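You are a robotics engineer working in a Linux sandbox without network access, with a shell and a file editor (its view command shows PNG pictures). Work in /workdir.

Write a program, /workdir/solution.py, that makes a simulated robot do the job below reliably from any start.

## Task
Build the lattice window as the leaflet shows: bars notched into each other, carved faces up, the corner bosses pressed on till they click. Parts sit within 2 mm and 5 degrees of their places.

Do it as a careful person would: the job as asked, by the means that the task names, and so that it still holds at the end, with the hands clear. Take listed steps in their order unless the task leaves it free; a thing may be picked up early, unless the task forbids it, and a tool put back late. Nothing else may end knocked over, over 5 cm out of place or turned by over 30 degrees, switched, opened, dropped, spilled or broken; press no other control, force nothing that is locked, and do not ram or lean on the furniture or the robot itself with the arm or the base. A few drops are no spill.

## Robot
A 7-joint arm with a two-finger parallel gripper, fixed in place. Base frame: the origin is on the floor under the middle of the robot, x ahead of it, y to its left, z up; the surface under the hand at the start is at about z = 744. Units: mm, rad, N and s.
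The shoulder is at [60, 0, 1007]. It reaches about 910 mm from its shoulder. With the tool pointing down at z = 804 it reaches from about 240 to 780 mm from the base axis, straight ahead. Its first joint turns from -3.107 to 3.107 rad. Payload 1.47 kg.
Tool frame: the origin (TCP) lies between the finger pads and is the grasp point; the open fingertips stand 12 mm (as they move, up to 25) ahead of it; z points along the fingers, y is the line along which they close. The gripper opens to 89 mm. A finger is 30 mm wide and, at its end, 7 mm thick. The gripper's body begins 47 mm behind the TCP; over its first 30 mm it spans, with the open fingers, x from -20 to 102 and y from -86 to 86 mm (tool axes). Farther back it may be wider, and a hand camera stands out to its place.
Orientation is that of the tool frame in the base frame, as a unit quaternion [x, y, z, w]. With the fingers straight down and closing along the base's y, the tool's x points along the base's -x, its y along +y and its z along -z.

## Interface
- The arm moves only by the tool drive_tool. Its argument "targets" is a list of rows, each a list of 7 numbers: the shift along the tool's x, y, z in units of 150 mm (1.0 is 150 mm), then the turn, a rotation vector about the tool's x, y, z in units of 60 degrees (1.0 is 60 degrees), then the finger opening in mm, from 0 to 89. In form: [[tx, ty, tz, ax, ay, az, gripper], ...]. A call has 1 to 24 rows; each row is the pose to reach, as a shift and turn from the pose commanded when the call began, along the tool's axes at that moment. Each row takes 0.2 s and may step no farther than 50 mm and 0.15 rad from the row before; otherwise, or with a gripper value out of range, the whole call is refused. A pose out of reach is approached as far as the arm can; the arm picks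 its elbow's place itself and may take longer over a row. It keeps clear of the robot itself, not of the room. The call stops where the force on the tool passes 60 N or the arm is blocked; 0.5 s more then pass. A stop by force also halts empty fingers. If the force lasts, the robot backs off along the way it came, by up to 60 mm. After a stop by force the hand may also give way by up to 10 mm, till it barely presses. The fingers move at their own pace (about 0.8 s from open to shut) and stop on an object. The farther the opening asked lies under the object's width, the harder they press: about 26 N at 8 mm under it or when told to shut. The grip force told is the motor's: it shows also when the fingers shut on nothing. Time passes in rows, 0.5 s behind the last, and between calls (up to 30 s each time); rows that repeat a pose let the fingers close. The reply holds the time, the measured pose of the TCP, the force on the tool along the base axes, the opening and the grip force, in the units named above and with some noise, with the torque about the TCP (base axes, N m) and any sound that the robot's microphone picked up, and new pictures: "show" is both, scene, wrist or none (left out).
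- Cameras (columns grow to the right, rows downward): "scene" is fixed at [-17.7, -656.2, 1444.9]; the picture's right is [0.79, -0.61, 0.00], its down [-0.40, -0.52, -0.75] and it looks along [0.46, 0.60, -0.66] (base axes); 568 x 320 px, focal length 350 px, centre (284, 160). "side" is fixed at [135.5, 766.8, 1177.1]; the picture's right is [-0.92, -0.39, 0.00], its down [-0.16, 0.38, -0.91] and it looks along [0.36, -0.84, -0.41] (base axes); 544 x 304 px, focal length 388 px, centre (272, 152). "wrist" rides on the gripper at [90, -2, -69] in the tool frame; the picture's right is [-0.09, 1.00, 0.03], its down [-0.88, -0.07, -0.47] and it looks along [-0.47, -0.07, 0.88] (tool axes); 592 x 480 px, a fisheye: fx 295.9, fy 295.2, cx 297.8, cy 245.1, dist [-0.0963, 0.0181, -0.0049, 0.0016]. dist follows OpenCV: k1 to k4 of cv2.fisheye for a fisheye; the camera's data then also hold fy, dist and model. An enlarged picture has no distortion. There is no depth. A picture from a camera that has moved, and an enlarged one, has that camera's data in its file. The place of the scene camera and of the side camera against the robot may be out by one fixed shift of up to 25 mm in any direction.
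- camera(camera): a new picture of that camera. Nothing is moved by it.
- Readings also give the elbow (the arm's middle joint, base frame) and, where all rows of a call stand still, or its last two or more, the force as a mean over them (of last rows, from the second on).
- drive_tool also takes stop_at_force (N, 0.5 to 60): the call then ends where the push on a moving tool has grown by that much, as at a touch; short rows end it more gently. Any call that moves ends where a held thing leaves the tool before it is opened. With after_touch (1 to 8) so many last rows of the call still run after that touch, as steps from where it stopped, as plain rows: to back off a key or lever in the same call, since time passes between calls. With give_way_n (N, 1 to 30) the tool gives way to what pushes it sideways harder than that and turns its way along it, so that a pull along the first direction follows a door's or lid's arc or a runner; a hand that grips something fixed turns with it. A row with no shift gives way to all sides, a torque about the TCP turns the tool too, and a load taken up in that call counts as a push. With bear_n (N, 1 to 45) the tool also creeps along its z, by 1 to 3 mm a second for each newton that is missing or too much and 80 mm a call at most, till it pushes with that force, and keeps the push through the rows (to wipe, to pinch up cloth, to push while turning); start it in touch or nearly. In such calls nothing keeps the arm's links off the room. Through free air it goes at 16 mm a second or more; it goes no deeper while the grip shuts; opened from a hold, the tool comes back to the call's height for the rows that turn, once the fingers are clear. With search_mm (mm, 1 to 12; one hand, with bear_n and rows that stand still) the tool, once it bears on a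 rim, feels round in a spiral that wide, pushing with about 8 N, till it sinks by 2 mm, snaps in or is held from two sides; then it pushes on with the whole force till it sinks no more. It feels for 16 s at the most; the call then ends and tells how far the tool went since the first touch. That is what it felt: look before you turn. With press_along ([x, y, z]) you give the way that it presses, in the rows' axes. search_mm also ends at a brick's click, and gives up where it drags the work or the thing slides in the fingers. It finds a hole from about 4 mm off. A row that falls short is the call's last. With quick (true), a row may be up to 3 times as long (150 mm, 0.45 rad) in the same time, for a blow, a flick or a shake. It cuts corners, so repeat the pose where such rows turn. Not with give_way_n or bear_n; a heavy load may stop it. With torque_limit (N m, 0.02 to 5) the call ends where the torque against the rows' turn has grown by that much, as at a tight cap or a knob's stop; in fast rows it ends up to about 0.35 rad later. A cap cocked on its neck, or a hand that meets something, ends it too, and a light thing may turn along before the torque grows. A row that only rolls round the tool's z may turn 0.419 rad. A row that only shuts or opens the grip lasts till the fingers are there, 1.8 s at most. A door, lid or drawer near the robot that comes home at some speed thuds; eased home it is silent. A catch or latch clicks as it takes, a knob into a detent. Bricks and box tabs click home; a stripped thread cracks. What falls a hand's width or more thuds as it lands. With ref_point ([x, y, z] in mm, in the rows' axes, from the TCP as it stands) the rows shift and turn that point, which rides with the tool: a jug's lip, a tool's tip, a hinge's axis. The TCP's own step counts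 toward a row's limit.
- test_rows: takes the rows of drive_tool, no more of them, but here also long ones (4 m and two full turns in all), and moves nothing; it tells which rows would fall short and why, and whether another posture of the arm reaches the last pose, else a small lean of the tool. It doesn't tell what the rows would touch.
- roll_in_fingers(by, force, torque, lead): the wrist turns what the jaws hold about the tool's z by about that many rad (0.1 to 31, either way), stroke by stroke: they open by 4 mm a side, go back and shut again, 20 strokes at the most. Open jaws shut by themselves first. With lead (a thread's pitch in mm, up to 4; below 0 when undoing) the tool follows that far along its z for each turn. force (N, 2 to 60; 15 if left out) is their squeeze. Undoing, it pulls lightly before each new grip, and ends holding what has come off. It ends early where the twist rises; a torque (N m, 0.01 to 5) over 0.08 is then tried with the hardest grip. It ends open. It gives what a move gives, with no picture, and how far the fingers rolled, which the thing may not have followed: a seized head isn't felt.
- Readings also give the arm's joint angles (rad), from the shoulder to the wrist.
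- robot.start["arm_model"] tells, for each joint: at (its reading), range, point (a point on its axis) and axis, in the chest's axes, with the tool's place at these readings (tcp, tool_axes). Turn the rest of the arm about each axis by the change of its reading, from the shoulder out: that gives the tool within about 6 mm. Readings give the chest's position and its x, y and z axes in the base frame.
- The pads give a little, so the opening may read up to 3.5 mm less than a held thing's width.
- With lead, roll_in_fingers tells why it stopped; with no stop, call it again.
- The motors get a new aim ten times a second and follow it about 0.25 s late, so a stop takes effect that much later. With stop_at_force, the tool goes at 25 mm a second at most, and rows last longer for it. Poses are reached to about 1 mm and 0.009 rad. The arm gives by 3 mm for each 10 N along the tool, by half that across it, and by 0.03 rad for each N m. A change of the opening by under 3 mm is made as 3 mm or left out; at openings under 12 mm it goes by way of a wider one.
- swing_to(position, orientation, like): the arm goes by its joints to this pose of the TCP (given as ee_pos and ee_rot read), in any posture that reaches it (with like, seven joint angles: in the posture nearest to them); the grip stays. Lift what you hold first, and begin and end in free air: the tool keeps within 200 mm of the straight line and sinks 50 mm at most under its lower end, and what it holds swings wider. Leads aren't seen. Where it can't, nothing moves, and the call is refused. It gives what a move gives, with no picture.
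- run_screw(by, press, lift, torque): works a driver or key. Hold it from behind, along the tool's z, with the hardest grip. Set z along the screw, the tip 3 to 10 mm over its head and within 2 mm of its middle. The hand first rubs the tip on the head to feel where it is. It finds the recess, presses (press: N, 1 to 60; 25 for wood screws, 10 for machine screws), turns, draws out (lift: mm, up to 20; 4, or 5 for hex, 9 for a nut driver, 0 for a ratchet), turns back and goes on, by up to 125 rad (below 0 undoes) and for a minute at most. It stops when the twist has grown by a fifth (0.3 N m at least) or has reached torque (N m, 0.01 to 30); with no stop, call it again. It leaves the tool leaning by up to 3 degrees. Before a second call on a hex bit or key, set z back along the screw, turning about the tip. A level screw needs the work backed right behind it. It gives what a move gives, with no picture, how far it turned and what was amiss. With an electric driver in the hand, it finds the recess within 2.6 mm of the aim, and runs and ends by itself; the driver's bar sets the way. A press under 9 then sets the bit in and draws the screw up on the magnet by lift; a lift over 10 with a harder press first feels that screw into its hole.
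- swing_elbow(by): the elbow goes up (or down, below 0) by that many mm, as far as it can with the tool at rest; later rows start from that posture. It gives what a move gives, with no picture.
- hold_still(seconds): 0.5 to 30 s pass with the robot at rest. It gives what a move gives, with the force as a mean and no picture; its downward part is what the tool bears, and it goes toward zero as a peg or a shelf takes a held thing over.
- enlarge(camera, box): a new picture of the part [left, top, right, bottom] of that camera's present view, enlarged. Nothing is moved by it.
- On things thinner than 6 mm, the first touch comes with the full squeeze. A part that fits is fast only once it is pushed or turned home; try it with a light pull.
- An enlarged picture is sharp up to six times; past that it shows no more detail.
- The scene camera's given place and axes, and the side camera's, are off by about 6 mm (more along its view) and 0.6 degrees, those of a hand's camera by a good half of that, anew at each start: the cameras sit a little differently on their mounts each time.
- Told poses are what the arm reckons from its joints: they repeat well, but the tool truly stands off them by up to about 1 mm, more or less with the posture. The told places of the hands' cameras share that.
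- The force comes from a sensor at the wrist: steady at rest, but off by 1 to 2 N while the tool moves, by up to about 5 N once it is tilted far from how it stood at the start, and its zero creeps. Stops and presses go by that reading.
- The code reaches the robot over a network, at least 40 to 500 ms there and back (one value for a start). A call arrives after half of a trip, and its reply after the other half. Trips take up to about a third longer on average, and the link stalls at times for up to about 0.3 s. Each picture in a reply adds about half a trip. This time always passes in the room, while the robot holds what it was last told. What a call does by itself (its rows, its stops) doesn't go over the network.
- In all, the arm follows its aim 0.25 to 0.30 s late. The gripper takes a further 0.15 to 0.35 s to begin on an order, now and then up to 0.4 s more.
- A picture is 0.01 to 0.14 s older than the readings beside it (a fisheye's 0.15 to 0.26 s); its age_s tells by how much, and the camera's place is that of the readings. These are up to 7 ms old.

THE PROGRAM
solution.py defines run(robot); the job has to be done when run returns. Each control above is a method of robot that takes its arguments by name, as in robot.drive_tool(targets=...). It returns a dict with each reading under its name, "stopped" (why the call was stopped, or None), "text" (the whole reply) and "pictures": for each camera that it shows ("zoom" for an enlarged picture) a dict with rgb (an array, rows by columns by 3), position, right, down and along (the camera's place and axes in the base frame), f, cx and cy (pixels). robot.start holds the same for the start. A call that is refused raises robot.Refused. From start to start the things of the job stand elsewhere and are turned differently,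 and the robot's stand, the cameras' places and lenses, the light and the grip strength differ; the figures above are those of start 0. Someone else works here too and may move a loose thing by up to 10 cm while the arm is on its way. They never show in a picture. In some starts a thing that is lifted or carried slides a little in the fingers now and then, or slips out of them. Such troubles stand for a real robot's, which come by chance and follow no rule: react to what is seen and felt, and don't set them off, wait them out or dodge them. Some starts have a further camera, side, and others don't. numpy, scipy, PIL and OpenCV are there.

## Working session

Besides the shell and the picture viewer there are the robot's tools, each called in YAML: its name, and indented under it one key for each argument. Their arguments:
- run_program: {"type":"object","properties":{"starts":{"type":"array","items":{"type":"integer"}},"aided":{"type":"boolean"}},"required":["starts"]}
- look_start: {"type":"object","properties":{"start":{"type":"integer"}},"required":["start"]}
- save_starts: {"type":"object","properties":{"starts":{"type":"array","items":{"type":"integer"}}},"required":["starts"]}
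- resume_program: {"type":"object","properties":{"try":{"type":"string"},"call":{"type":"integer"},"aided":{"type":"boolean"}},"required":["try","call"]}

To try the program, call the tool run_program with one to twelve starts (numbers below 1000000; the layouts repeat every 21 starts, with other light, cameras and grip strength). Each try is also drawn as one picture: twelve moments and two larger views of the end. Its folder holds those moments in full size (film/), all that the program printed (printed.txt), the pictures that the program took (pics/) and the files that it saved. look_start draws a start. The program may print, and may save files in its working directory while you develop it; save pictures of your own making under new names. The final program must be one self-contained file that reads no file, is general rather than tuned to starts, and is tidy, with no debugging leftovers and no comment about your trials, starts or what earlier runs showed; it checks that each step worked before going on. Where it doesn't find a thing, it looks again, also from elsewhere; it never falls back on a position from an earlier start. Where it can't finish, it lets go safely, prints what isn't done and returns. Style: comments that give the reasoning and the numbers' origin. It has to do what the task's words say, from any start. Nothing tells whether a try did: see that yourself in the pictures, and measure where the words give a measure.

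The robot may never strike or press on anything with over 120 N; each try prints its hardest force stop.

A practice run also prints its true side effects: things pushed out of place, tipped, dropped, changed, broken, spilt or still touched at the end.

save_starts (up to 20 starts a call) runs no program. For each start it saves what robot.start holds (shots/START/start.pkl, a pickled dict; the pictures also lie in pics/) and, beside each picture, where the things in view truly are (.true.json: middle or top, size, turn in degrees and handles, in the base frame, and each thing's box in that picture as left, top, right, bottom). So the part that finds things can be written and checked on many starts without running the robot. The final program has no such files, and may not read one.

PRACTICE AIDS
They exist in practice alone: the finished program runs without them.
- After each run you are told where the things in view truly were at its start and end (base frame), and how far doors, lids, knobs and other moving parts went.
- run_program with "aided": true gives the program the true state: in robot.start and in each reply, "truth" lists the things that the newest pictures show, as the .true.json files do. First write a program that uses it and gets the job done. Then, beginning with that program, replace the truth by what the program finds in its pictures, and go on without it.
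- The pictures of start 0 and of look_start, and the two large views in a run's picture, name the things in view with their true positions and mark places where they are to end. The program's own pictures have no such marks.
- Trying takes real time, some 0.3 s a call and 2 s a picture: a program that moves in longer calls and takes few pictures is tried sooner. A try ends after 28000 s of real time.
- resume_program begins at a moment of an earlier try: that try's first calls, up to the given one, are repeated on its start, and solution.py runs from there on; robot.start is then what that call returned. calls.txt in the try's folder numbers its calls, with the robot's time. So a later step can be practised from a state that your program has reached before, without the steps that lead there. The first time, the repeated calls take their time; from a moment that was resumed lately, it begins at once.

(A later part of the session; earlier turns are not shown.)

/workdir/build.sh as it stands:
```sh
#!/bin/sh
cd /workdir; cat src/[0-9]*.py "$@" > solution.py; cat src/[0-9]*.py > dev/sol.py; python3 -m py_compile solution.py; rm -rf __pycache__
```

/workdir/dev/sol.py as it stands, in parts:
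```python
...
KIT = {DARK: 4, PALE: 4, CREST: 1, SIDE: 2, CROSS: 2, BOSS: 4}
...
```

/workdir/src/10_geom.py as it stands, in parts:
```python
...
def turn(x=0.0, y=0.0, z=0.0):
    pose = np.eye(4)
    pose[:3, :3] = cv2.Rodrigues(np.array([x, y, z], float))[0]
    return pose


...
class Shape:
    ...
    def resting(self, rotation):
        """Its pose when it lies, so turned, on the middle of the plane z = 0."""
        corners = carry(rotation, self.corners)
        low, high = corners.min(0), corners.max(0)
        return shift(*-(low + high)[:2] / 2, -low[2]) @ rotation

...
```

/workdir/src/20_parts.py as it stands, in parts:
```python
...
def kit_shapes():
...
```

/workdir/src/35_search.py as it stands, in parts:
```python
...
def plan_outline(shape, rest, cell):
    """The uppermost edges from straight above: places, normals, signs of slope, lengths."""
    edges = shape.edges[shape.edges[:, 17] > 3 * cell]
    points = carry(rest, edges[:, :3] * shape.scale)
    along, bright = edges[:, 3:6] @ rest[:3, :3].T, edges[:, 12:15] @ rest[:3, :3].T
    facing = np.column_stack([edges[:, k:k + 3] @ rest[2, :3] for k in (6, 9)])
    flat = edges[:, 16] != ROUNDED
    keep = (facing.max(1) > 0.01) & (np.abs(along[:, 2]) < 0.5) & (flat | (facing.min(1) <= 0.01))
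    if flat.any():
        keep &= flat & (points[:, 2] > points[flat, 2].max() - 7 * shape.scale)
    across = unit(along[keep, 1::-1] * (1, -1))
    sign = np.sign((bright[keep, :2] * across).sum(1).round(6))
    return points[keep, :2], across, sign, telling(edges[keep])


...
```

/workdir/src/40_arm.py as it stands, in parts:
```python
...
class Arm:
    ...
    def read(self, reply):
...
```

```bash
cd /workdir && cat src/65_plan.py; cat dev/tail_dbg.py dev/tail1.py dev/off.py dev/show.sh dev/mont.py
```

```text
# ----------------------------------------------------------------------------
# Planning: where a piece belongs, how to take it and where to set it down
# ----------------------------------------------------------------------------

SQUARE_TURNS = [turn(*vector) for vector in Rotation.create_group("O").as_rotvec()]
ROUND_TURNS = [turn(z=angle) for angle in np.arange(12) * np.pi / 6]
RELEASE_GAP = 7  # mm by which the fingers open to let go; more would touch the neighbours
UPRIGHT, ON_END, ASTRAY = 0, 1, 2  # so many quarter turns from lying right


class Seat:
    """A piece's place on the frame.

    depth: how far over its place the piece starts to engage. drop: how far
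    over it the piece has to be let go, as the fingers can't follow farther.
    """

    def __init__(self, kind, x, y, z, yaw, depth, drop=0.0):
        self.kind, self.place, self.yaw = kind, np.array([x, y, z], float), yaw
        self.depth, self.drop = depth, drop
        self.piece = None

    def poses(self, frame):
        """The poses in which a piece sits right here."""
        pose = frame.pose @ shift(*self.place * frame.shape.scale) @ turn(z=self.yaw)
        return [pose @ spin for spin in ROUND_TURNS[::{BOSS: 1, CREST: 12}.get(self.kind, 6)]]

    def miss(self, piece, frame):
        """How far the piece's ends are, at worst, beside and over their places."""
        ends = [(side * piece.shape.size[0] / 2 * (self.kind != BOSS), 0, z)
                for side in (-1, 1) for z in (0, piece.shape.size[2] / 2)]
        misses = [carry(piece.pose, ends) - carry(pose, ends) for pose in self.poses(frame)]
        return min((np.linalg.norm(miss[:, :2], axis=1).max(), np.abs(miss[:, 2]).max())
                   for miss in misses)


def leaflet_seats():
    """The leaflet's steps 2 to 7, in its order; step 1 is the frame."""
    across, slot, pin = np.pi / 2, FRAME_TOP - SLOT_FLOOR, PIN_TOP - FRAME_TOP
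    return ([Seat(DARK, 0, y, SLOT_FLOOR, 0, slot) for y in SLOTS]
            + [Seat(PALE, x, 0, SLOT_FLOOR, across, slot, drop=7.5) for x in SLOTS]
            + [Seat(CREST, 0, CREST_Y, FRAME_TOP, 0, PEG_TOP - FRAME_TOP)]
            + [Seat(SIDE, x, 0, FRAME_TOP, across, pin) for x in (-PIN, PIN)]
            + [Seat(CROSS, 0, y, FRAME_TOP, 0, pin - 6) for y in (-PIN, PIN)]
            + [Seat(BOSS, x, y, MOULDING_TOP, 0, PIN_TOP - MOULDING_TOP)
               for x in (-PIN, PIN) for y in (-PIN, PIN)])


def attitude(shape, pose):
    """How a piece lies.

    Near the bench the hand can turn a piece over only about the line along which
    the fingers close. So a bar on its side is first stood on end and taken anew.
    """
    up = pose[2, :3]
    if up[2] > 0.71:
        return UPRIGHT
    return ON_END if (abs(up[0]) > 0.71 if shape.is_long else up[2] > -0.71) else ASTRAY


class Grasp:
    """A way to take a piece.

    facing: turns the piece's axes into ones with z up and y the line of closing.
    along, tips: where the middle of the fingertips is, off its middle and over its underside.
    """

    def __init__(self, shape, facing, along, tips, pitch, roll, spare):
        self.facing, self.roll = facing, roll
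        lying = shape.resting(facing)
        points = carry(lying, shape.edges[:, :3] * shape.scale)
        _, self.width, height = np.ptp(carry(lying, shape.corners), axis=0)
        self.opening = self.width / np.cos(roll) + 7 * abs(roll) + spare
        lowest = 16 * np.sin(abs(pitch)) + (self.opening / 2 + 8) * np.sin(abs(roll)) + 1.5
        tips = max(tips, lowest, height - 18)
        tool = (shift(along, 0, (height + tips) / 2) @ turn(x=roll) @ shift(z=(tips - height) / 2)
                @ turn(y=pitch) @ shift(z=tip_reach(self.width)) @ FINGERS_DOWN)
        self.held = inverse(tool) @ lying
        # How far the piece's two sides reach into the pads, which are 30 mm wide.
        x, _, z = carry(inverse(tool), points).T
        depth = np.minimum(tip_reach(self.width) - z, 15 - np.abs(x))
        self.bite = min(depth[side * points[:, 1] > self.width / 2 - 0.15].max()
                        for side in (-1, 1))


class Planner:
    def __init__(self, scene):
        self.scene, self.arm = scene, scene.arm
        self.random = np.random.default_rng(0)
        self.whim = 0.0  # raised after setbacks, so that the same plan isn't tried over and over

    def facings(self, piece):
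        """The turns that lay the piece as it lies now, with a width that the fingers span."""
        up = piece.pose[2, :3]
        if piece.kind == BOSS and abs(up[2]) > 0.71:
            return [spin @ turn(x=np.pi * (up[2] < 0)) for spin in ROUND_TURNS]
        turns = sorted(SQUARE_TURNS, key=lambda facing: -facing[2, :3] @ up)[:4]
        return [facing for facing in turns if np.abs(facing[1, :3]) @ piece.shape.size < 70
                and (piece.shape.is_long or abs(facing[1, 2]) < 0.5)]

    def best_grasp(self, piece, tips, pitches, rolls, purpose):
        """The cheapest grasp for which `purpose` gives a cost and an outcome, not None."""
        scene, arm, shape = self.scene, self.arm, piece.shape
        lying = shape.is_long and abs(piece.pose[2, 0]) < 0.71
        alongs = np.arange(-88, 89, 8) * shape.scale if lying else (-10, -5, 0, 5, 10)
        options = [(abs(along) / 100 + abs(pitch) + 3 * abs(roll) + 0.3 * (spare < 8)
                    + self.whim * self.random.random(), facing, along, pitch, roll, spare)
                   for facing, along, pitch, roll, spare in itertools.product(
                       self.facings(piece), alongs, pitches, rolls, (12, 5))]
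        best = np.inf, None, None
        for cost, facing, along, pitch, roll, spare in sorted(options, key=lambda one: one[0]):
            if cost >= best[0]:
                break
            grasp = Grasp(shape, facing, along, tips, pitch, roll, spare)
            tool = piece.pose @ inverse(grasp.held)
            if grasp.bite < 3.5 or not arm.suits(tool):
                continue
            cost += (max(8 - grasp.bite, 0) / 10 + abs(arm.polar(tool)[3]) / 20
                     + scene.surroundings.crowding(tool[None])[0] / 60)
            if cost >= best[0] or not scene.fits(tool, grasp.opening, scene.others()):
                continue
            extra, outcome = purpose(grasp)
            if outcome is not None and cost + extra < best[0] and arm.can_reach(tool):
                best = cost + extra, grasp, outcome
                grasp.text = f"along {along:.0f} pitch {pitch:.2f} roll {roll:.2f} spare {spare} bite {grasp.bite:.1f} cost {best[0]:.2f} twist {arm.polar(tool)[3]:.1f}"  # DBG
        return best[1:]

    def seating(self, seat, held, width):
        """The cost and the pose of the best way to bring a piece, so held, to its seat."""
        scene, arm, frame = self.scene, self.arm, self.scene.frame
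        options = []
        for pose in seat.poses(frame):
            tool = shift(z=seat.drop * frame.shape.scale) @ pose @ inverse(held)
            # The camera should look along the lintel or the sill, not out over the bench.
            outlook = abs(carry(inverse(frame.pose) @ tool, (60, 0, 0))[0])
            options.append((outlook / 150 + abs(arm.polar(tool)[3]) / 20
                            + scene.surroundings.crowding(tool[None])[0] / 60, pose, tool))
        for cost, pose, tool in sorted(options, key=lambda one: one[0]):
            if arm.suits(tool) and scene.fits(tool, width + RELEASE_GAP, [frame, *scene.built]):
                return cost, pose
        return np.inf, None

    def for_seat(self, piece, seat):
        """A square grasp with which the piece can go straight to the seat, or None."""
        if attitude(piece.shape, piece.pose) != UPRIGHT:
            return None
        tips = (2.5 + seat.drop) * piece.shape.scale
        return self.best_grasp(piece, tips, [0], [0],
                               lambda grasp: self.seating(seat, grasp.held, grasp.width))[0]

    def for_bench(self, piece):
        """A grasp, and the way to lay the piece down, that bring it nearer or turn it over."""
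        shape, now = piece.shape, attitude(piece.shape, piece.pose)
        if now == UPRIGHT:
            return self.best_grasp(piece, 2, np.arange(-7, 8) * 0.1, np.arange(-4, 5) * 0.11,
                                   lambda grasp: (0, shape.resting(np.eye(4))))

        def quarter_turn(grasp):
            for side in (-1, 1):
                rest = shape.resting(turn(y=side * np.pi / 2) @ grasp.facing)
                hand = hand_shape(round(grasp.opening), True).corners
                z = carry(rest @ inverse(grasp.held), hand)[:, 2]
                fall = max(-z[hand[:, 2] > 0].min(), 0)  # if the fingertips land first
                if attitude(shape, rest) < now and fall < 8 and z[hand[:, 2] < -40].min() > 6:
                    # To stand a bar up, its length has to be in the camera's sight.
                    return fall / 5 + 2 * (shape.is_long and now == ASTRAY) * (
                        grasp.held[0, 3] < 25), rest
            return np.inf, None

        return self.best_grasp(piece, 2, np.arange(-8, 9) * np.pi / 16, [0], quarter_turn)

    def free_spot(self, rest, seat):
        """A pose on the bare bench for the load, from which it can be taken on."""
        scene, arm, load = self.scene, self.arm, self.scene.load
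        ground, surroundings = Ground(scene.others(), scene.bench_z), scene.surroundings
        places = plan_points(MAP_LOW, MAP_HIGH, 20, scene.bench_z).reshape(-1, 3)
        radius = np.linalg.norm((places - arm.shoulder)[:, :2], axis=1)
        places = places[(radius > 330) & (radius < 660)]
        poses = np.array([turn(z=yaw) @ rest for yaw in np.arange(16) * np.pi / 8])[:, None]
        poses = (poses + np.array([shift(*place) - np.eye(4) for place in places])).reshape(-1, 4, 4)
        tools, skin = poses @ inverse(load.pose), load.shape.skin[::5]
        points = np.einsum("nij,kj->nki", poses[:, :3, :3], skin) + poses[:, None, :3, 3]
        turning = Rotation.from_matrix(tools[:, :3, :3] @ arm.pose[:3, :3].T).magnitude()
        spacing = np.minimum(ground.spacing(points), surroundings.room(points) - 15).min(1)
        spacing = np.minimum(spacing, surroundings.from_edge(points).min(1) - 30)
        cost = (np.maximum(45 - spacing, 0) ** 2 / 150 + surroundings.crowding(tools) / 20
                + np.linalg.norm((tools - arm.pose)[:, :2, 3], axis=1) / 200 + turning / 2)
        fallback = None
        for _ in range(60):
            best = cost.argmin()
            pose, tool = poses[best], tools[best]
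            cost[(np.abs(tools - tool) < (0.01, 0.01, 0.01, 50)).all((1, 2))] = np.inf
            if (arm.suits(tool) and scene.fits(shift(z=8) @ tool, arm.opening + 16, scene.others())
                    and arm.can_reach(tool)):
                piece = Piece(load.kind, load.shape, pose)
                if (self.for_seat(piece, seat) if attitude(load.shape, pose) == UPRIGHT
                        else self.for_bench(piece)[0]):
                    return pose
                fallback = pose if fallback is None else fallback
        if fallback is None:
            raise Setback("there is no free spot on the bench")
        return fallback

import pickle
np.set_printoptions(precision=2,suppress=True,linewidth=200)
MM=np.array([1,1,1,1e3,1e3,1e3]); _n=[0]
def debug_picture(v,pieces):
    im=v.rgb.copy(); items=[(p.shape,p.pose) for p in pieces]
    for i,(S,p) in enumerate(items[:2]):
        e=visible_edges(S,p,v,items[:i]+items[i+1:]); u=v.project(carry(p,e[:,:3]*S.scale))+.5
        im[u[:,1].astype(int),u[:,0].astype(int)]=(0,255,255) if i else (0,255,0)
    _n[0]+=1; cv2.imwrite('dbg%03d.jpg'%_n[0],im[:,:,::-1],[1,92]); print('   [dbg%03d]'%_n[0])
_run=run
import time as _time
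def run(robot):
    t=_time.process_time()
    _run(robot)
    print('cpu',round(_time.process_time()-t)); print(' '*1500)
import os; os.environ['OMP_NUM_THREADS']=os.environ['OPENBLAS_NUM_THREADS']='1'
import sys,pickle,glob,json,time
from util import save,mont,loadall,load
from sol import *
np.set_printoptions(precision=2,suppress=True,linewidth=200)
def truth(s):
    th={}
    for f in glob.glob(f'/workdir/shots/{s}/pics/*.true.json'):
        for t in json.load(open(f))['things']: th[(t['name'],tuple(t['centre']))]=t
    return list(th.values())
def run_views(run):
    st=pickle.load(open(f"/workdir/shots/{run.split('start')[1]}/start.pkl",'rb')); T=shift(*st['ee_pos']); T[:3,:3]=Rotation.from_quat(st['ee_rot']).as_matrix()
    M=inverse(T)@told_pose(st['pictures']['wrist'])
    return [View(v,told_pose(v)@inverse(M),M,89) for v in loadall(run)]
def mosaic(views,z,low=(150,-750),high=(1050,700),cell=1.):
    P=plan_points(low,high,cell,z); im=np.zeros(P.shape,np.uint8); best=np.zeros(P.shape[:2])
    for v in views:
        u=v.project(P); st=unit(v.eye-P)[...,2]*(sample(v.free(),u)>.99); b=st>best; im[b]=sample(v.rgb,u)[b]; best[b]=st[b]
    return im
def overlay(v,items,k=1.):
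    im=cv2.resize(v.rgb,None,fx=k,fy=k,interpolation=cv2.INTER_CUBIC)
    for i,(S,p) in enumerate(items):
        e=visible_edges(S,p,v,items[:i]+items[i+1:]); u=(v.project(carry(p,e[:,:3]*S.scale))+.5)*k
        im[u[:,1].astype(int),u[:,0].astype(int)]=(0,255,255) if i else (0,255,0)
    return im
#!/bin/sh
grep -E "^(calib|touch|missing|pick|  hover|   home|  first|  insert|  check|SETBACK|heard|wrist_force|straighten|  down s)" $1/printed.txt | sed -E 's/ +/ /g; s/dict_keys.*\)//; s/^(pick [a-z ]*)\[[^]]*\]( [0-9.]*).*/\1\2/; s/(insert.*of [0-9.]*) \[.*/\1/; s/frame \[[^]]*\]/fr/' | cut -c1-130 | tr '\n' '|' | sed 's/|pick/\npick/g'
import sys
from PIL import Image
out,cols=sys.argv[1],int(sys.argv[2]); ims=[Image.open(f).convert('RGB') for f in sys.argv[3:]]
w=max(i.size[0] for i in ims);h=max(i.size[1] for i in ims)
M=Image.new('RGB',(w*cols,h*((len(ims)+cols-1)//cols)))
for i,im in enumerate(ims): M.paste(im,((i%cols)*w,(i//cols)*h))
M.save(out)
```

```bash
cd /workdir && cat src/70_build.py
```

```text
# ----------------------------------------------------------------------------
# Building
# ----------------------------------------------------------------------------

MAX_MOVES = 14  # for one seat: fetching, turning over and fresh tries, all told
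SEATED = 1.6  # mm; the task allows 2, and the pictures measure to some 0.4


class Builder:
    def __init__(self, robot):
        self.arm = Arm(robot)
        self.scene = Scene(self.arm)
        self.planner = Planner(self.scene)
        self.seats = leaflet_seats()
        self.width = 0.0  # of the load, between the pads
        self.last_seen = None  # where the piece being worked on was last known to be

    def open_seats(self):
        return [seat for seat in self.seats if seat.piece is None]

    def build(self):
        scene = self.scene
        scene.find_frame()
        scene.touch_bench()
        scene.survey()
        print("missing", scene.missing(), len(scene.loose))  # DBG
        while self.open_seats():
            self.fill([seat for seat in self.open_seats()
                       if seat.kind == self.open_seats()[0].kind])

    def fill(self, seats):
        """Fills one of these seats, which all belong to the same step of the leaflet."""
        self.planner.whim = 0.0
        for _ in range(MAX_MOVES):
            piece = self.choose(seats[0].kind)
            seat = min(seats, key=lambda seat: seat.miss(piece, self.scene.frame))
            try:
                self.advance(piece, seat)
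            except Setback as setback:
                print(f"{piece.kind}: {setback}")
                self.planner.whim += 0.1
                self.recover(seat)
            if seat.piece:
                return
        raise Setback(f"a {seats[0].kind} wouldn't go in")

    def choose(self, kind):
        """The next piece: one that lies on top of something, else the nearest to the frame."""
        scene = self.scene
        places = [self.arm.from_polar(radius, bearing, 0, 0, 0, 0)[:3, 3]
                  for radius, bearing in SURVEY]
        if self.last_seen is not None:
            places.sort(key=lambda place: np.linalg.norm((place - self.last_seen)[:2]))
        for twist, place in itertools.product((0.1, -1.5), places):
            pieces = [piece for piece in scene.loose if piece.kind == kind]
            if pieces:
                return min(pieces, key=lambda piece: np.linalg.norm(
                    piece.middle - scene.frame.middle) - 30 * piece.middle[2])
            scene.search(place, twist)
        raise Setback(f"no {kind} is to be found on the bench")

    def advance(self, piece, seat):
        """Takes the piece once: to its seat if it can go there, else to a better lie."""
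        scene, planner = self.scene, self.planner
        self.last_seen = piece.middle
        if seat.miss(piece, scene.frame)[0] < SEATED and self.finish(piece, seat):
            return
        grasp, rest = planner.for_seat(piece, seat), None
        if grasp is None:
            grasp, rest = planner.for_bench(piece)
        if grasp is None:
            raise Setback("the fingers can't get at it")
        print("PICK", piece.kind, piece.middle, "att", attitude(piece.shape, piece.pose), "seat" if rest is None else "bench", grasp.text, "t", self.arm.reply["t"])  # DBG
        self.pick(piece, grasp)
        if rest is not None:
            self.put_down(rest, seat)
        elif not self.finish(self.insert(seat), seat):
            raise Setback("it doesn't sit in its place")

    def recover(self, seat):
        """Frees the hand, then looks afresh at the frame and round where the trouble was."""
        scene, arm = self.scene, self.arm
        if self.still_holds():
            up = (arm.pose @ scene.load.pose)[2, :3]
            facing = max(SQUARE_TURNS, key=lambda facing: facing[2, :3] @ up)
            try:
                self.put_down(scene.load.shape.resting(facing), seat)
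            except Setback as setback:
                print(f"setting it down: {setback}")
        self.let_go()
        scene.refind_frame()
        for twist in (0.9, -1.3, 2.2):
            scene.search(self.last_seen, twist)
            if seat.kind not in scene.missing():
                break

    def still_holds(self):
        """Checks the load by the opening, since fingers that lose it shut farther."""
        if self.scene.load:
            self.arm.rest()
            self.last_seen = carry(self.arm.pose, self.scene.load.middle)
            if self.arm.opening < self.width - 5:
                self.scene.load = None
        return self.scene.load is not None

    def let_go(self):
        """Lowers any load straight down until it rests, opens the fingers and lifts them clear."""
        arm = self.arm
        with contextlib.suppress(Setback):
            if self.still_holds():
                arm.feel(at_height(arm.aim, self.scene.bench_z + 15), 3, pace=3)
        self.scene.load = None
        arm.set_grip(max(arm.grip, arm.opening + RELEASE_GAP))
        arm.move(arm.aim @ shift(z=-50))

    def pick(self, piece, grasp):
        arm, scene = self.arm, self.scene
        arm.grip = grasp.opening
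        scene.go(scene.vantage(piece.middle, piece.pose @ inverse(grasp.held),
                               150 + 0.5 * piece.shape.size[0]))
        if not scene.confirm(piece):
            raise Setback("it is no longer where it lay")
        tool = piece.pose @ inverse(grasp.held)
        scene.go(tool @ shift(z=-35))
        if arm.feel(tool, 5, pace=4) and offset(arm.pose, tool)[2] > 2:
            raise Setback("the fingers met something on the way down")
        arm.set_grip(grasp.width - 10)  # the firmest grip comes at 8 mm under the width
        print("  grip", arm.opening, round(grasp.width, 1), arm.force, offset(tool, arm.pose) * MM)  # DBG
        if not -3.6 < arm.opening - grasp.width < 2 + 15 * abs(grasp.roll):
            arm.set_grip(grasp.opening)
            raise Setback(f"the fingers didn't close on its width of {grasp.width:.0f} mm")
        # The pads square the piece up and bring it to their middle.
        held = inverse(arm.pose) @ piece.pose
        across = held[:3, :3] @ grasp.facing[1, :3]
        held = turn_about((0, 0, tip_reach(grasp.width) - 4), np.cross(across, (0, -1, 0))) @ held
        scene.loose.remove(piece)
        scene.load, self.width = Piece(piece.kind, piece.shape, held), grasp.width
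        scene.load.pose = shift(y=-scene.load.middle[1]) @ held

    def check_load(self):
        """Measures how the load sits in the fingers. Returns how far (mm) it has slid."""
        if not self.still_holds():
            raise Setback("it has slipped out of the fingers")
        arm, load = self.arm, self.scene.load
        shape, before = load.shape, load.corners
        shown = np.vstack([load.skin[load.skin[:, 0] > -30], (0, 0, 25)])
        view = arm.view(carry(arm.pose, around(shown, 12)))
        # Between the pads it can only shift in their plane and swing about their line.
        across = np.abs(load.pose[1, :3]) > 0.9
        if shape.is_long:
            freedom = np.r_[np.where(across, 0.05, 2), np.where(across, 0.05, 0.001)]
        else:
            freedom = np.r_[np.abs(load.pose[:3, :3]).T @ (1.5, 0.1, 0.05), 0.005, 0.005, 0.005]
        pose, score = fit(shape, view.tool @ load.pose, [view], freedom, 1.5)
        if score < 0.8:
            swing = (0.3, 0.015) if shape.is_long else (0.3, 0.1)
            slides = steps_grid((12, 1.2), None, (8, 1), None, swing, None)
            steps = np.array([offset(load.pose, shift(*slide[:3])
                                     @ turn_about((0, 0, 18), slide[3:]) @ load.pose)
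                              for slide in slides])
            slid, better = best_fit(shape, view.tool @ load.pose, [view], steps, 1.2,
                                    np.r_[np.where(across, 0.3, 2), np.where(across, 0.05, 0.02)])
            if better > score + 0.1:
                pose, score = slid, better
        print("  load", offset(load.pose, inverse(view.tool) @ pose) * MM, round(score, 2))  # DBG
        if score < 0.7: debug_picture(view, [Piece("", shape, pose)])  # DBG
        if score < 0.45:
            raise Setback("it doesn't sit in the fingers as it should")
        load.pose = inverse(view.tool) @ pose
        return np.linalg.norm(load.corners - before, axis=1).max()

    def release(self, gap):
        """Opens the fingers and draws them off. Returns the piece, loose again."""
        arm, scene = self.arm, self.scene
        piece, scene.load = scene.load, None
        piece.pose = arm.pose @ piece.pose
        scene.loose.append(piece)
        self.last_seen = piece.middle
        arm.set_grip(self.width + gap)
        arm.move(arm.aim @ shift(z=-35), pace=10)
        return piece

    def put_down(self, rest, seat):
        arm, scene = self.arm, self.scene
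        arm.move(shift(z=25) @ arm.aim)
        pose = self.planner.free_spot(rest, seat)
        scene.go(shift(z=22) @ pose @ inverse(scene.load.pose))
        self.check_load()
        tool = pose @ inverse(scene.load.pose)
        arm.move(shift(z=14) @ tool)
        arm.feel(shift(z=-5) @ tool, 3)
        print("  put", pose[:3, 3], offset(tool, arm.pose) * MM, arm.joints)  # DBG
        self.release(16).pose = pose

    def insert(self, seat):
        """Brings the load into its seat and lets go. Returns the piece."""
        arm, scene, load = self.arm, self.scene, self.scene.load
        depth, drop = seat.depth * load.shape.scale, seat.drop * load.shape.scale

        def goal():
            pose = self.planner.seating(seat, load.pose, self.width)[1]
            if pose is None or load.pose[2, 2] > -np.cos(0.12):
                raise Setback("as it sits in the fingers, the hand has no room at the seat")
            return pose @ inverse(load.pose)

        scene.go(shift(z=depth + 12) @ goal())
        for _ in range(3):
            # One camera can't tell just where a small piece has slid to: it is taken anew.
            if self.check_load() > 2 and not load.shape.is_long:
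                raise Setback("it has slid in the fingers")
            view = arm.view(carry(arm.pose, [(-15, -80, 40), (-15, 80, 40), (120, 0, 40)]))
            if not scene.track_frame([view]):
                debug_picture(view, [scene.frame] + scene.built)  # DBG
                raise Setback("the frame is no longer where it lay")
            tool = goal()
            ends = carry(load.pose, [(side * load.shape.size[0] / 2, 0, 0) for side in (-1, 1)])
            arm.home_in(shift(z=depth + 2) @ tool, ends, 0.3)
            left = self.lower(tool[2, 3], drop + 1.5)
            if left < depth - 4:
                self.check_load()  # an end that is caught makes it swing in the fingers
                piece = Piece(load.kind, load.shape, arm.pose @ load.pose)
                if seat.miss(piece, scene.frame)[1] < depth - 3:
                    return self.release(RELEASE_GAP)
            arm.move(at_height(arm.aim, tool[2, 3] + depth + 12), pace=5)
        raise Setback("it catches on the way into its seat")

    def lower(self, floor, enough):
        """Feels down toward the height `floor`. Returns how far short of it the tool stays.

        Where the load catches, it is rubbed round with some 3 N (1 mm of the arm's
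        give), in circles as wide as the seat's play and the aim's error together.
        """
        arm, clicks = self.arm, self.arm.clicks
        for force, radius in ((3, 0.7), (5, 1.2), (6, 1.7), (8, 0)):
            arm.feel(at_height(arm.aim, floor - 2), force)
            left = arm.pose[2, 3] - floor
            print("   left", round(left, 1), arm.force)  # DBG
            if left < enough or arm.clicks > clicks or not radius:
                return left
            middle = at_height(arm.aim, arm.pose[2, 3] - 1.2)
            arm.drive([shift(radius * np.cos(angle), radius * np.sin(angle)) @ middle
                       for angle in np.linspace(0, 3 * np.pi, 16)] + [middle])

    def finish(self, piece, seat):
        """Checks a piece that lies in its seat and presses it home. Returns whether it sits."""
        arm, scene = self.arm, self.scene
        beside, over = self.inspect(piece, seat)
        if piece.kind == BOSS and beside < 2 * SEATED and over < seat.depth:
            # Every boss clicks once, be it while it is put on or under this press.
            clicks = 1 + sum(other.kind == BOSS for other in scene.built)
            self.press(piece, seat, 0, lambda push: push > (12 if arm.clicks >= clicks else 52))
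            beside, over = self.inspect(piece, seat)
            if arm.clicks < clicks:
                return False
        elif beside < SEATED <= over < seat.depth - 2:
            for along in (0, -0.37, 0.37) if piece.shape.is_long else (0,):
                self.press(piece, seat, along, lambda push: push > 8)
            beside, over = self.inspect(piece, seat)
        if max(beside, over) < SEATED:
            scene.loose.remove(piece)
            scene.built.append(piece)
            seat.piece = piece
        return seat.piece is piece

    def over_seat(self, piece, seat, along=0.0):
        """The tool pose with shut fingertips on the seated piece's top, or None."""
        length, _, height = piece.shape.size
        held = inverse(shift(z=height + tip_reach(0)) @ FINGERS_DOWN)
        pose = self.planner.seating(seat, shift(z=20) @ held, 0)[1]
        if pose is None:
            raise Setback("the hand can't get over the seat")
        return shift(*seat.poses(self.scene.frame)[0][:3, 0] * along * length) @ pose @ inverse(held)

    def inspect(self, piece, seat):
        """Measures from two sides how far the piece is beside and over its seat."""
        arm, scene, shape = self.arm, self.scene, piece.shape
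        tool, views, wide = self.over_seat(piece, seat), [], []
        piece.pose = min(seat.poses(scene.frame),
                         key=lambda pose: np.linalg.norm(offset(pose, piece.pose)[3:]))
        for back, up in ((5, 45), (75, 75)):
            scene.go(tool @ shift(-back, 0, -up))
            wide.append(arm.view(around(piece.middle, 115)))
            views.append(wide[-1] if shape.is_long else arm.view(around(piece.corners, 15)))
        if not scene.track_frame(wide[::-1]):
            raise Setback("the frame is no longer where it lay")
        slope = (0.12, 0.008) if shape.is_long else None
        steps = steps_grid((3, 1), (3, 1), (10, 0.8), None, slope, None) + (0, 0, 8.8, 0, 0, 0)
        freedom = (2, 2, 3, 0.01, 0.03 if shape.is_long else 0.01, 0.02)
        blockers = scene.blockers(piece)
        piece.pose, piece.score = max(
            fit(shape, piece.pose, views, freedom, 1.5, blockers),
            best_fit(shape, piece.pose, views, steps, 0.9, freedom, blockers),
            key=lambda result: result[1])
        print("  inspect", np.array(seat.miss(piece, scene.frame)), offset(seat.poses(scene.frame)[0], piece.pose)[:3], round(piece.score, 2))  # DBG
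        if piece.score < 0.7 or max(seat.miss(piece, scene.frame)) > 1.3: [debug_picture(v, [piece, scene.frame] + scene.built) for v in views]  # DBG
        if piece.score < 0.45:
            scene.loose.remove(piece)
            raise Setback("it isn't to be seen at its seat")
        return seat.miss(piece, scene.frame)

    def press(self, piece, seat, along, enough):
        """Presses on the piece with shut fingers, harder and harder until `enough`(N) holds."""
        arm, scene = self.arm, self.scene
        top = self.over_seat(piece, seat, along)
        scene.go(shift(z=30) @ top)
        arm.set_grip(0)
        idle = arm.force
        arm.move(shift(z=seat.depth + 3) @ top)
        arm.feel(shift(z=-4) @ top, 3)
        touch, spot = arm.aim, arm.pose[:2, 3]
        print("   touch", round(arm.pose[2, 3] - top[2, 3], 2))  # DBG
        for _ in range(20):
            push = arm.force - idle
            if enough(push[2]) or arm.pose[2, 3] < top[2, 3] - 5:
                break
            # The arm bends sideways under the load, which would drag the frame along.
            aside = 0.7 * (spot - arm.pose[:2, 3]) + 0.12 * push[:2]
            arm.drive([shift(*aside, -1.6) @ arm.aim])
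        print("   pressed", round(arm.pose[2, 3] - top[2, 3], 2), arm.force - idle, arm.pose[:2, 3] - spot)  # DBG
        arm.drive(arm.line(arm.aim, touch, 5) + arm.line(touch, shift(z=30) @ top, 10))


def run(robot):
    builder = Builder(robot)
    try:
        builder.build()
    except (Setback, robot.Refused) as trouble:
        print(f"Stopped: {trouble}")
    with contextlib.suppress(Setback, robot.Refused):
        builder.let_go()
    left = collections.Counter(seat.kind for seat in builder.open_seats())
    if left:
        print("Not in place:", ", ".join(f"{count} x {kind}" for kind, count in left.items()))
    else:
        print("The lattice window is built.")
```

```bash
cd /workdir && python3 - <<'E'
import re
p='src/35_search.py'; s=open(p).read()
s=s.replace("""    if flat.any():
        keep &= flat & (points[:, 2] > points[flat, 2].max() - 7 * shape.scale)
""","""    if (keep & flat).any():
        keep &= flat & (points[:, 2] > points[flat, 2].max() - 7 * shape.scale)
""")
open(p,'w').write(s)
E
./build.sh dev/tail_dbg.py dev/tail1.py && cd dev && python3 - <<'E'
from off import *
S=kit_shapes()
for k in KIT:
    print(k,[len(plan_outline(S[k],S[k].resting(turn(x=r)),c)[0]) for r in (0,np.pi/2,np.pi) for c in (1.5,1.7)])
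E
```

```text
dark bar [178, 178, 219, 219, 184, 184]
pale bar [264, 184, 219, 219, 178, 178]
crest [108, 108, 7, 7, 114, 114]
side moulding [398, 398, 211, 211, 248, 248]
cross moulding [376, 376, 211, 211, 270, 270]
boss [32, 32, 26, 26, 44, 44]
```

run_program:
  starts: [0]

```text
start 0: the program ran to its end; ended at 1092 s after 845 calls; force stops 0; side effects: none; picture: runs/013_start0/film.png
truly, at the start (base frame, mm): dark lattice bar middle [369.0, 274.0, 752.0], turned -107.0 degrees; pale lattice bar middle [432.0, 257.0, 752.0], turned 87.0 degrees; dark lattice bar middle [556.0, 108.0, 752.0], turned 8.0 degrees; pale lattice bar middle [507.0, 264.0, 752.0], turned -88.0 degrees; dark lattice bar middle [551.0, 304.0, 752.0], turned 88.0 degrees; pale lattice bar middle [474.0, 234.0, 752.0], turned -86.0 degrees; dark lattice bar middle [745.0, 235.0, 752.0], turned -43.0 degrees; pale lattice bar middle [661.0, 228.0, 752.0], turned -73.0 degrees; side moulding middle [331.0, -368.0, 750.0], turned 84.0 degrees; cross moulding middle [388.0, -378.0, 750.0], turned -103.0 degrees; side moulding middle [464.0, -333.0, 750.0], turned -101.0 degrees; cross moulding middle [504.0, -371.0, 750.0], turned -99.0 degrees; peacock crest middle [566.0, -452.0, 751.0], turned -179.0 degrees; corner boss middle [524.0, -507.0, 752.0], turned 175.0 degrees; corner boss middle [687.0, -31.0, 752.0], turned 81.0 degrees; corner boss middle [612.0, -311.0, 752.0], turned -23.0 degrees
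truly, at the end (base frame, mm): dark lattice bar middle [423.0, -62.0, 760.0], turned 87.0 degrees; pale lattice bar middle [473.0, -18.0, 760.0], turned 177.0 degrees; dark lattice bar middle [454.0, -65.0, 760.0], turned -93.0 degrees; pale lattice bar middle [469.0, -81.0, 760.0], turned 177.0 degrees; dark lattice bar middle [517.0, -67.0, 760.0], turned 87.0 degrees; pale lattice bar middle [470.0, -49.0, 760.0], turned 177.0 degrees; dark lattice bar middle [486.0, -66.0, 760.0], turned -93.0 degrees; pale lattice bar middle [467.0, -112.0, 760.0], turned 177.0 degrees; side moulding middle [475.0, 22.0, 774.0], turned 177.0 degrees; cross moulding middle [383.0, -60.0, 774.0], turned -93.0 degrees; side moulding middle [465.0, -151.0, 774.0], turned -3.0 degrees; cross moulding middle [557.0, -70.0, 774.0], turned -93.0 degrees; peacock crest middle [599.0, -73.0, 775.0], turned -93.0 degrees; corner boss middle [388.0, 26.0, 788.0], turned 52.0 degrees; corner boss middle [561.0, 16.0, 788.0], turned -131.0 degrees; corner boss middle [551.0, -156.0, 788.0], turned 124.0 degrees
56  1.61]
   frame [0.54 0.47 0.45 1.03] 0.7
straighten [ 2.55  0.48 -2.44  2.13  0.3   1.4  -1.17]
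  -> [ 0.3  -0.35 -0.01  2.14 -0.01  1.35 -0.87]
  confirm boss [420.   100.   751.69] [ 0.23 -1.12 -0.    0.02] 0.72
PICK boss [419.37  99.04 751.68] att 0 seat along 0 pitch 0.00 roll 0.00 spare 12 bite 6.4 cost 0.46 twist -0.5 t 1032.3
  confirm boss [419.37  99.04 751.68] [ 0.26  0.2  -0.32  0.03] 1.0
  grip 21.2 21.6 [0.4 0.  0.8] [ 0.06 -0.44  0.22  3.93 -1.11 -1.14]
  load [-1.04 -0.56 -0.02  1.43 -1.88 -0.05] 0.97
   frame [-0.01 -0.02 -0.32 -0.06] 0.94
   home 3 0.41
   left 4.6 [0.7 0.1 0.4]
   left 0.9 [0.4 0.2 0.7]
  load [ 0.04  0.   -0.03  1.35 -1.75 -0.08] 0.96
   frame [0.06 0.12 0.21 0.34] 0.87
  inspect [0.64 1.76] [0.56 0.27 1.76] 0.69
   [dbg011]
   [dbg012]
   touch 1.43
   heard snap [-3.3  0.6 16.5]
   pressed -0.07 [-4.2  0.7 15.8] [-0.2  0.2]
   frame [-0.03  0.01  0.04  0.94] 0.93
  inspect [0.13 0.58] [0.08 0.03 0.58] 0.84
The lattice window is built.
cpu 100
```

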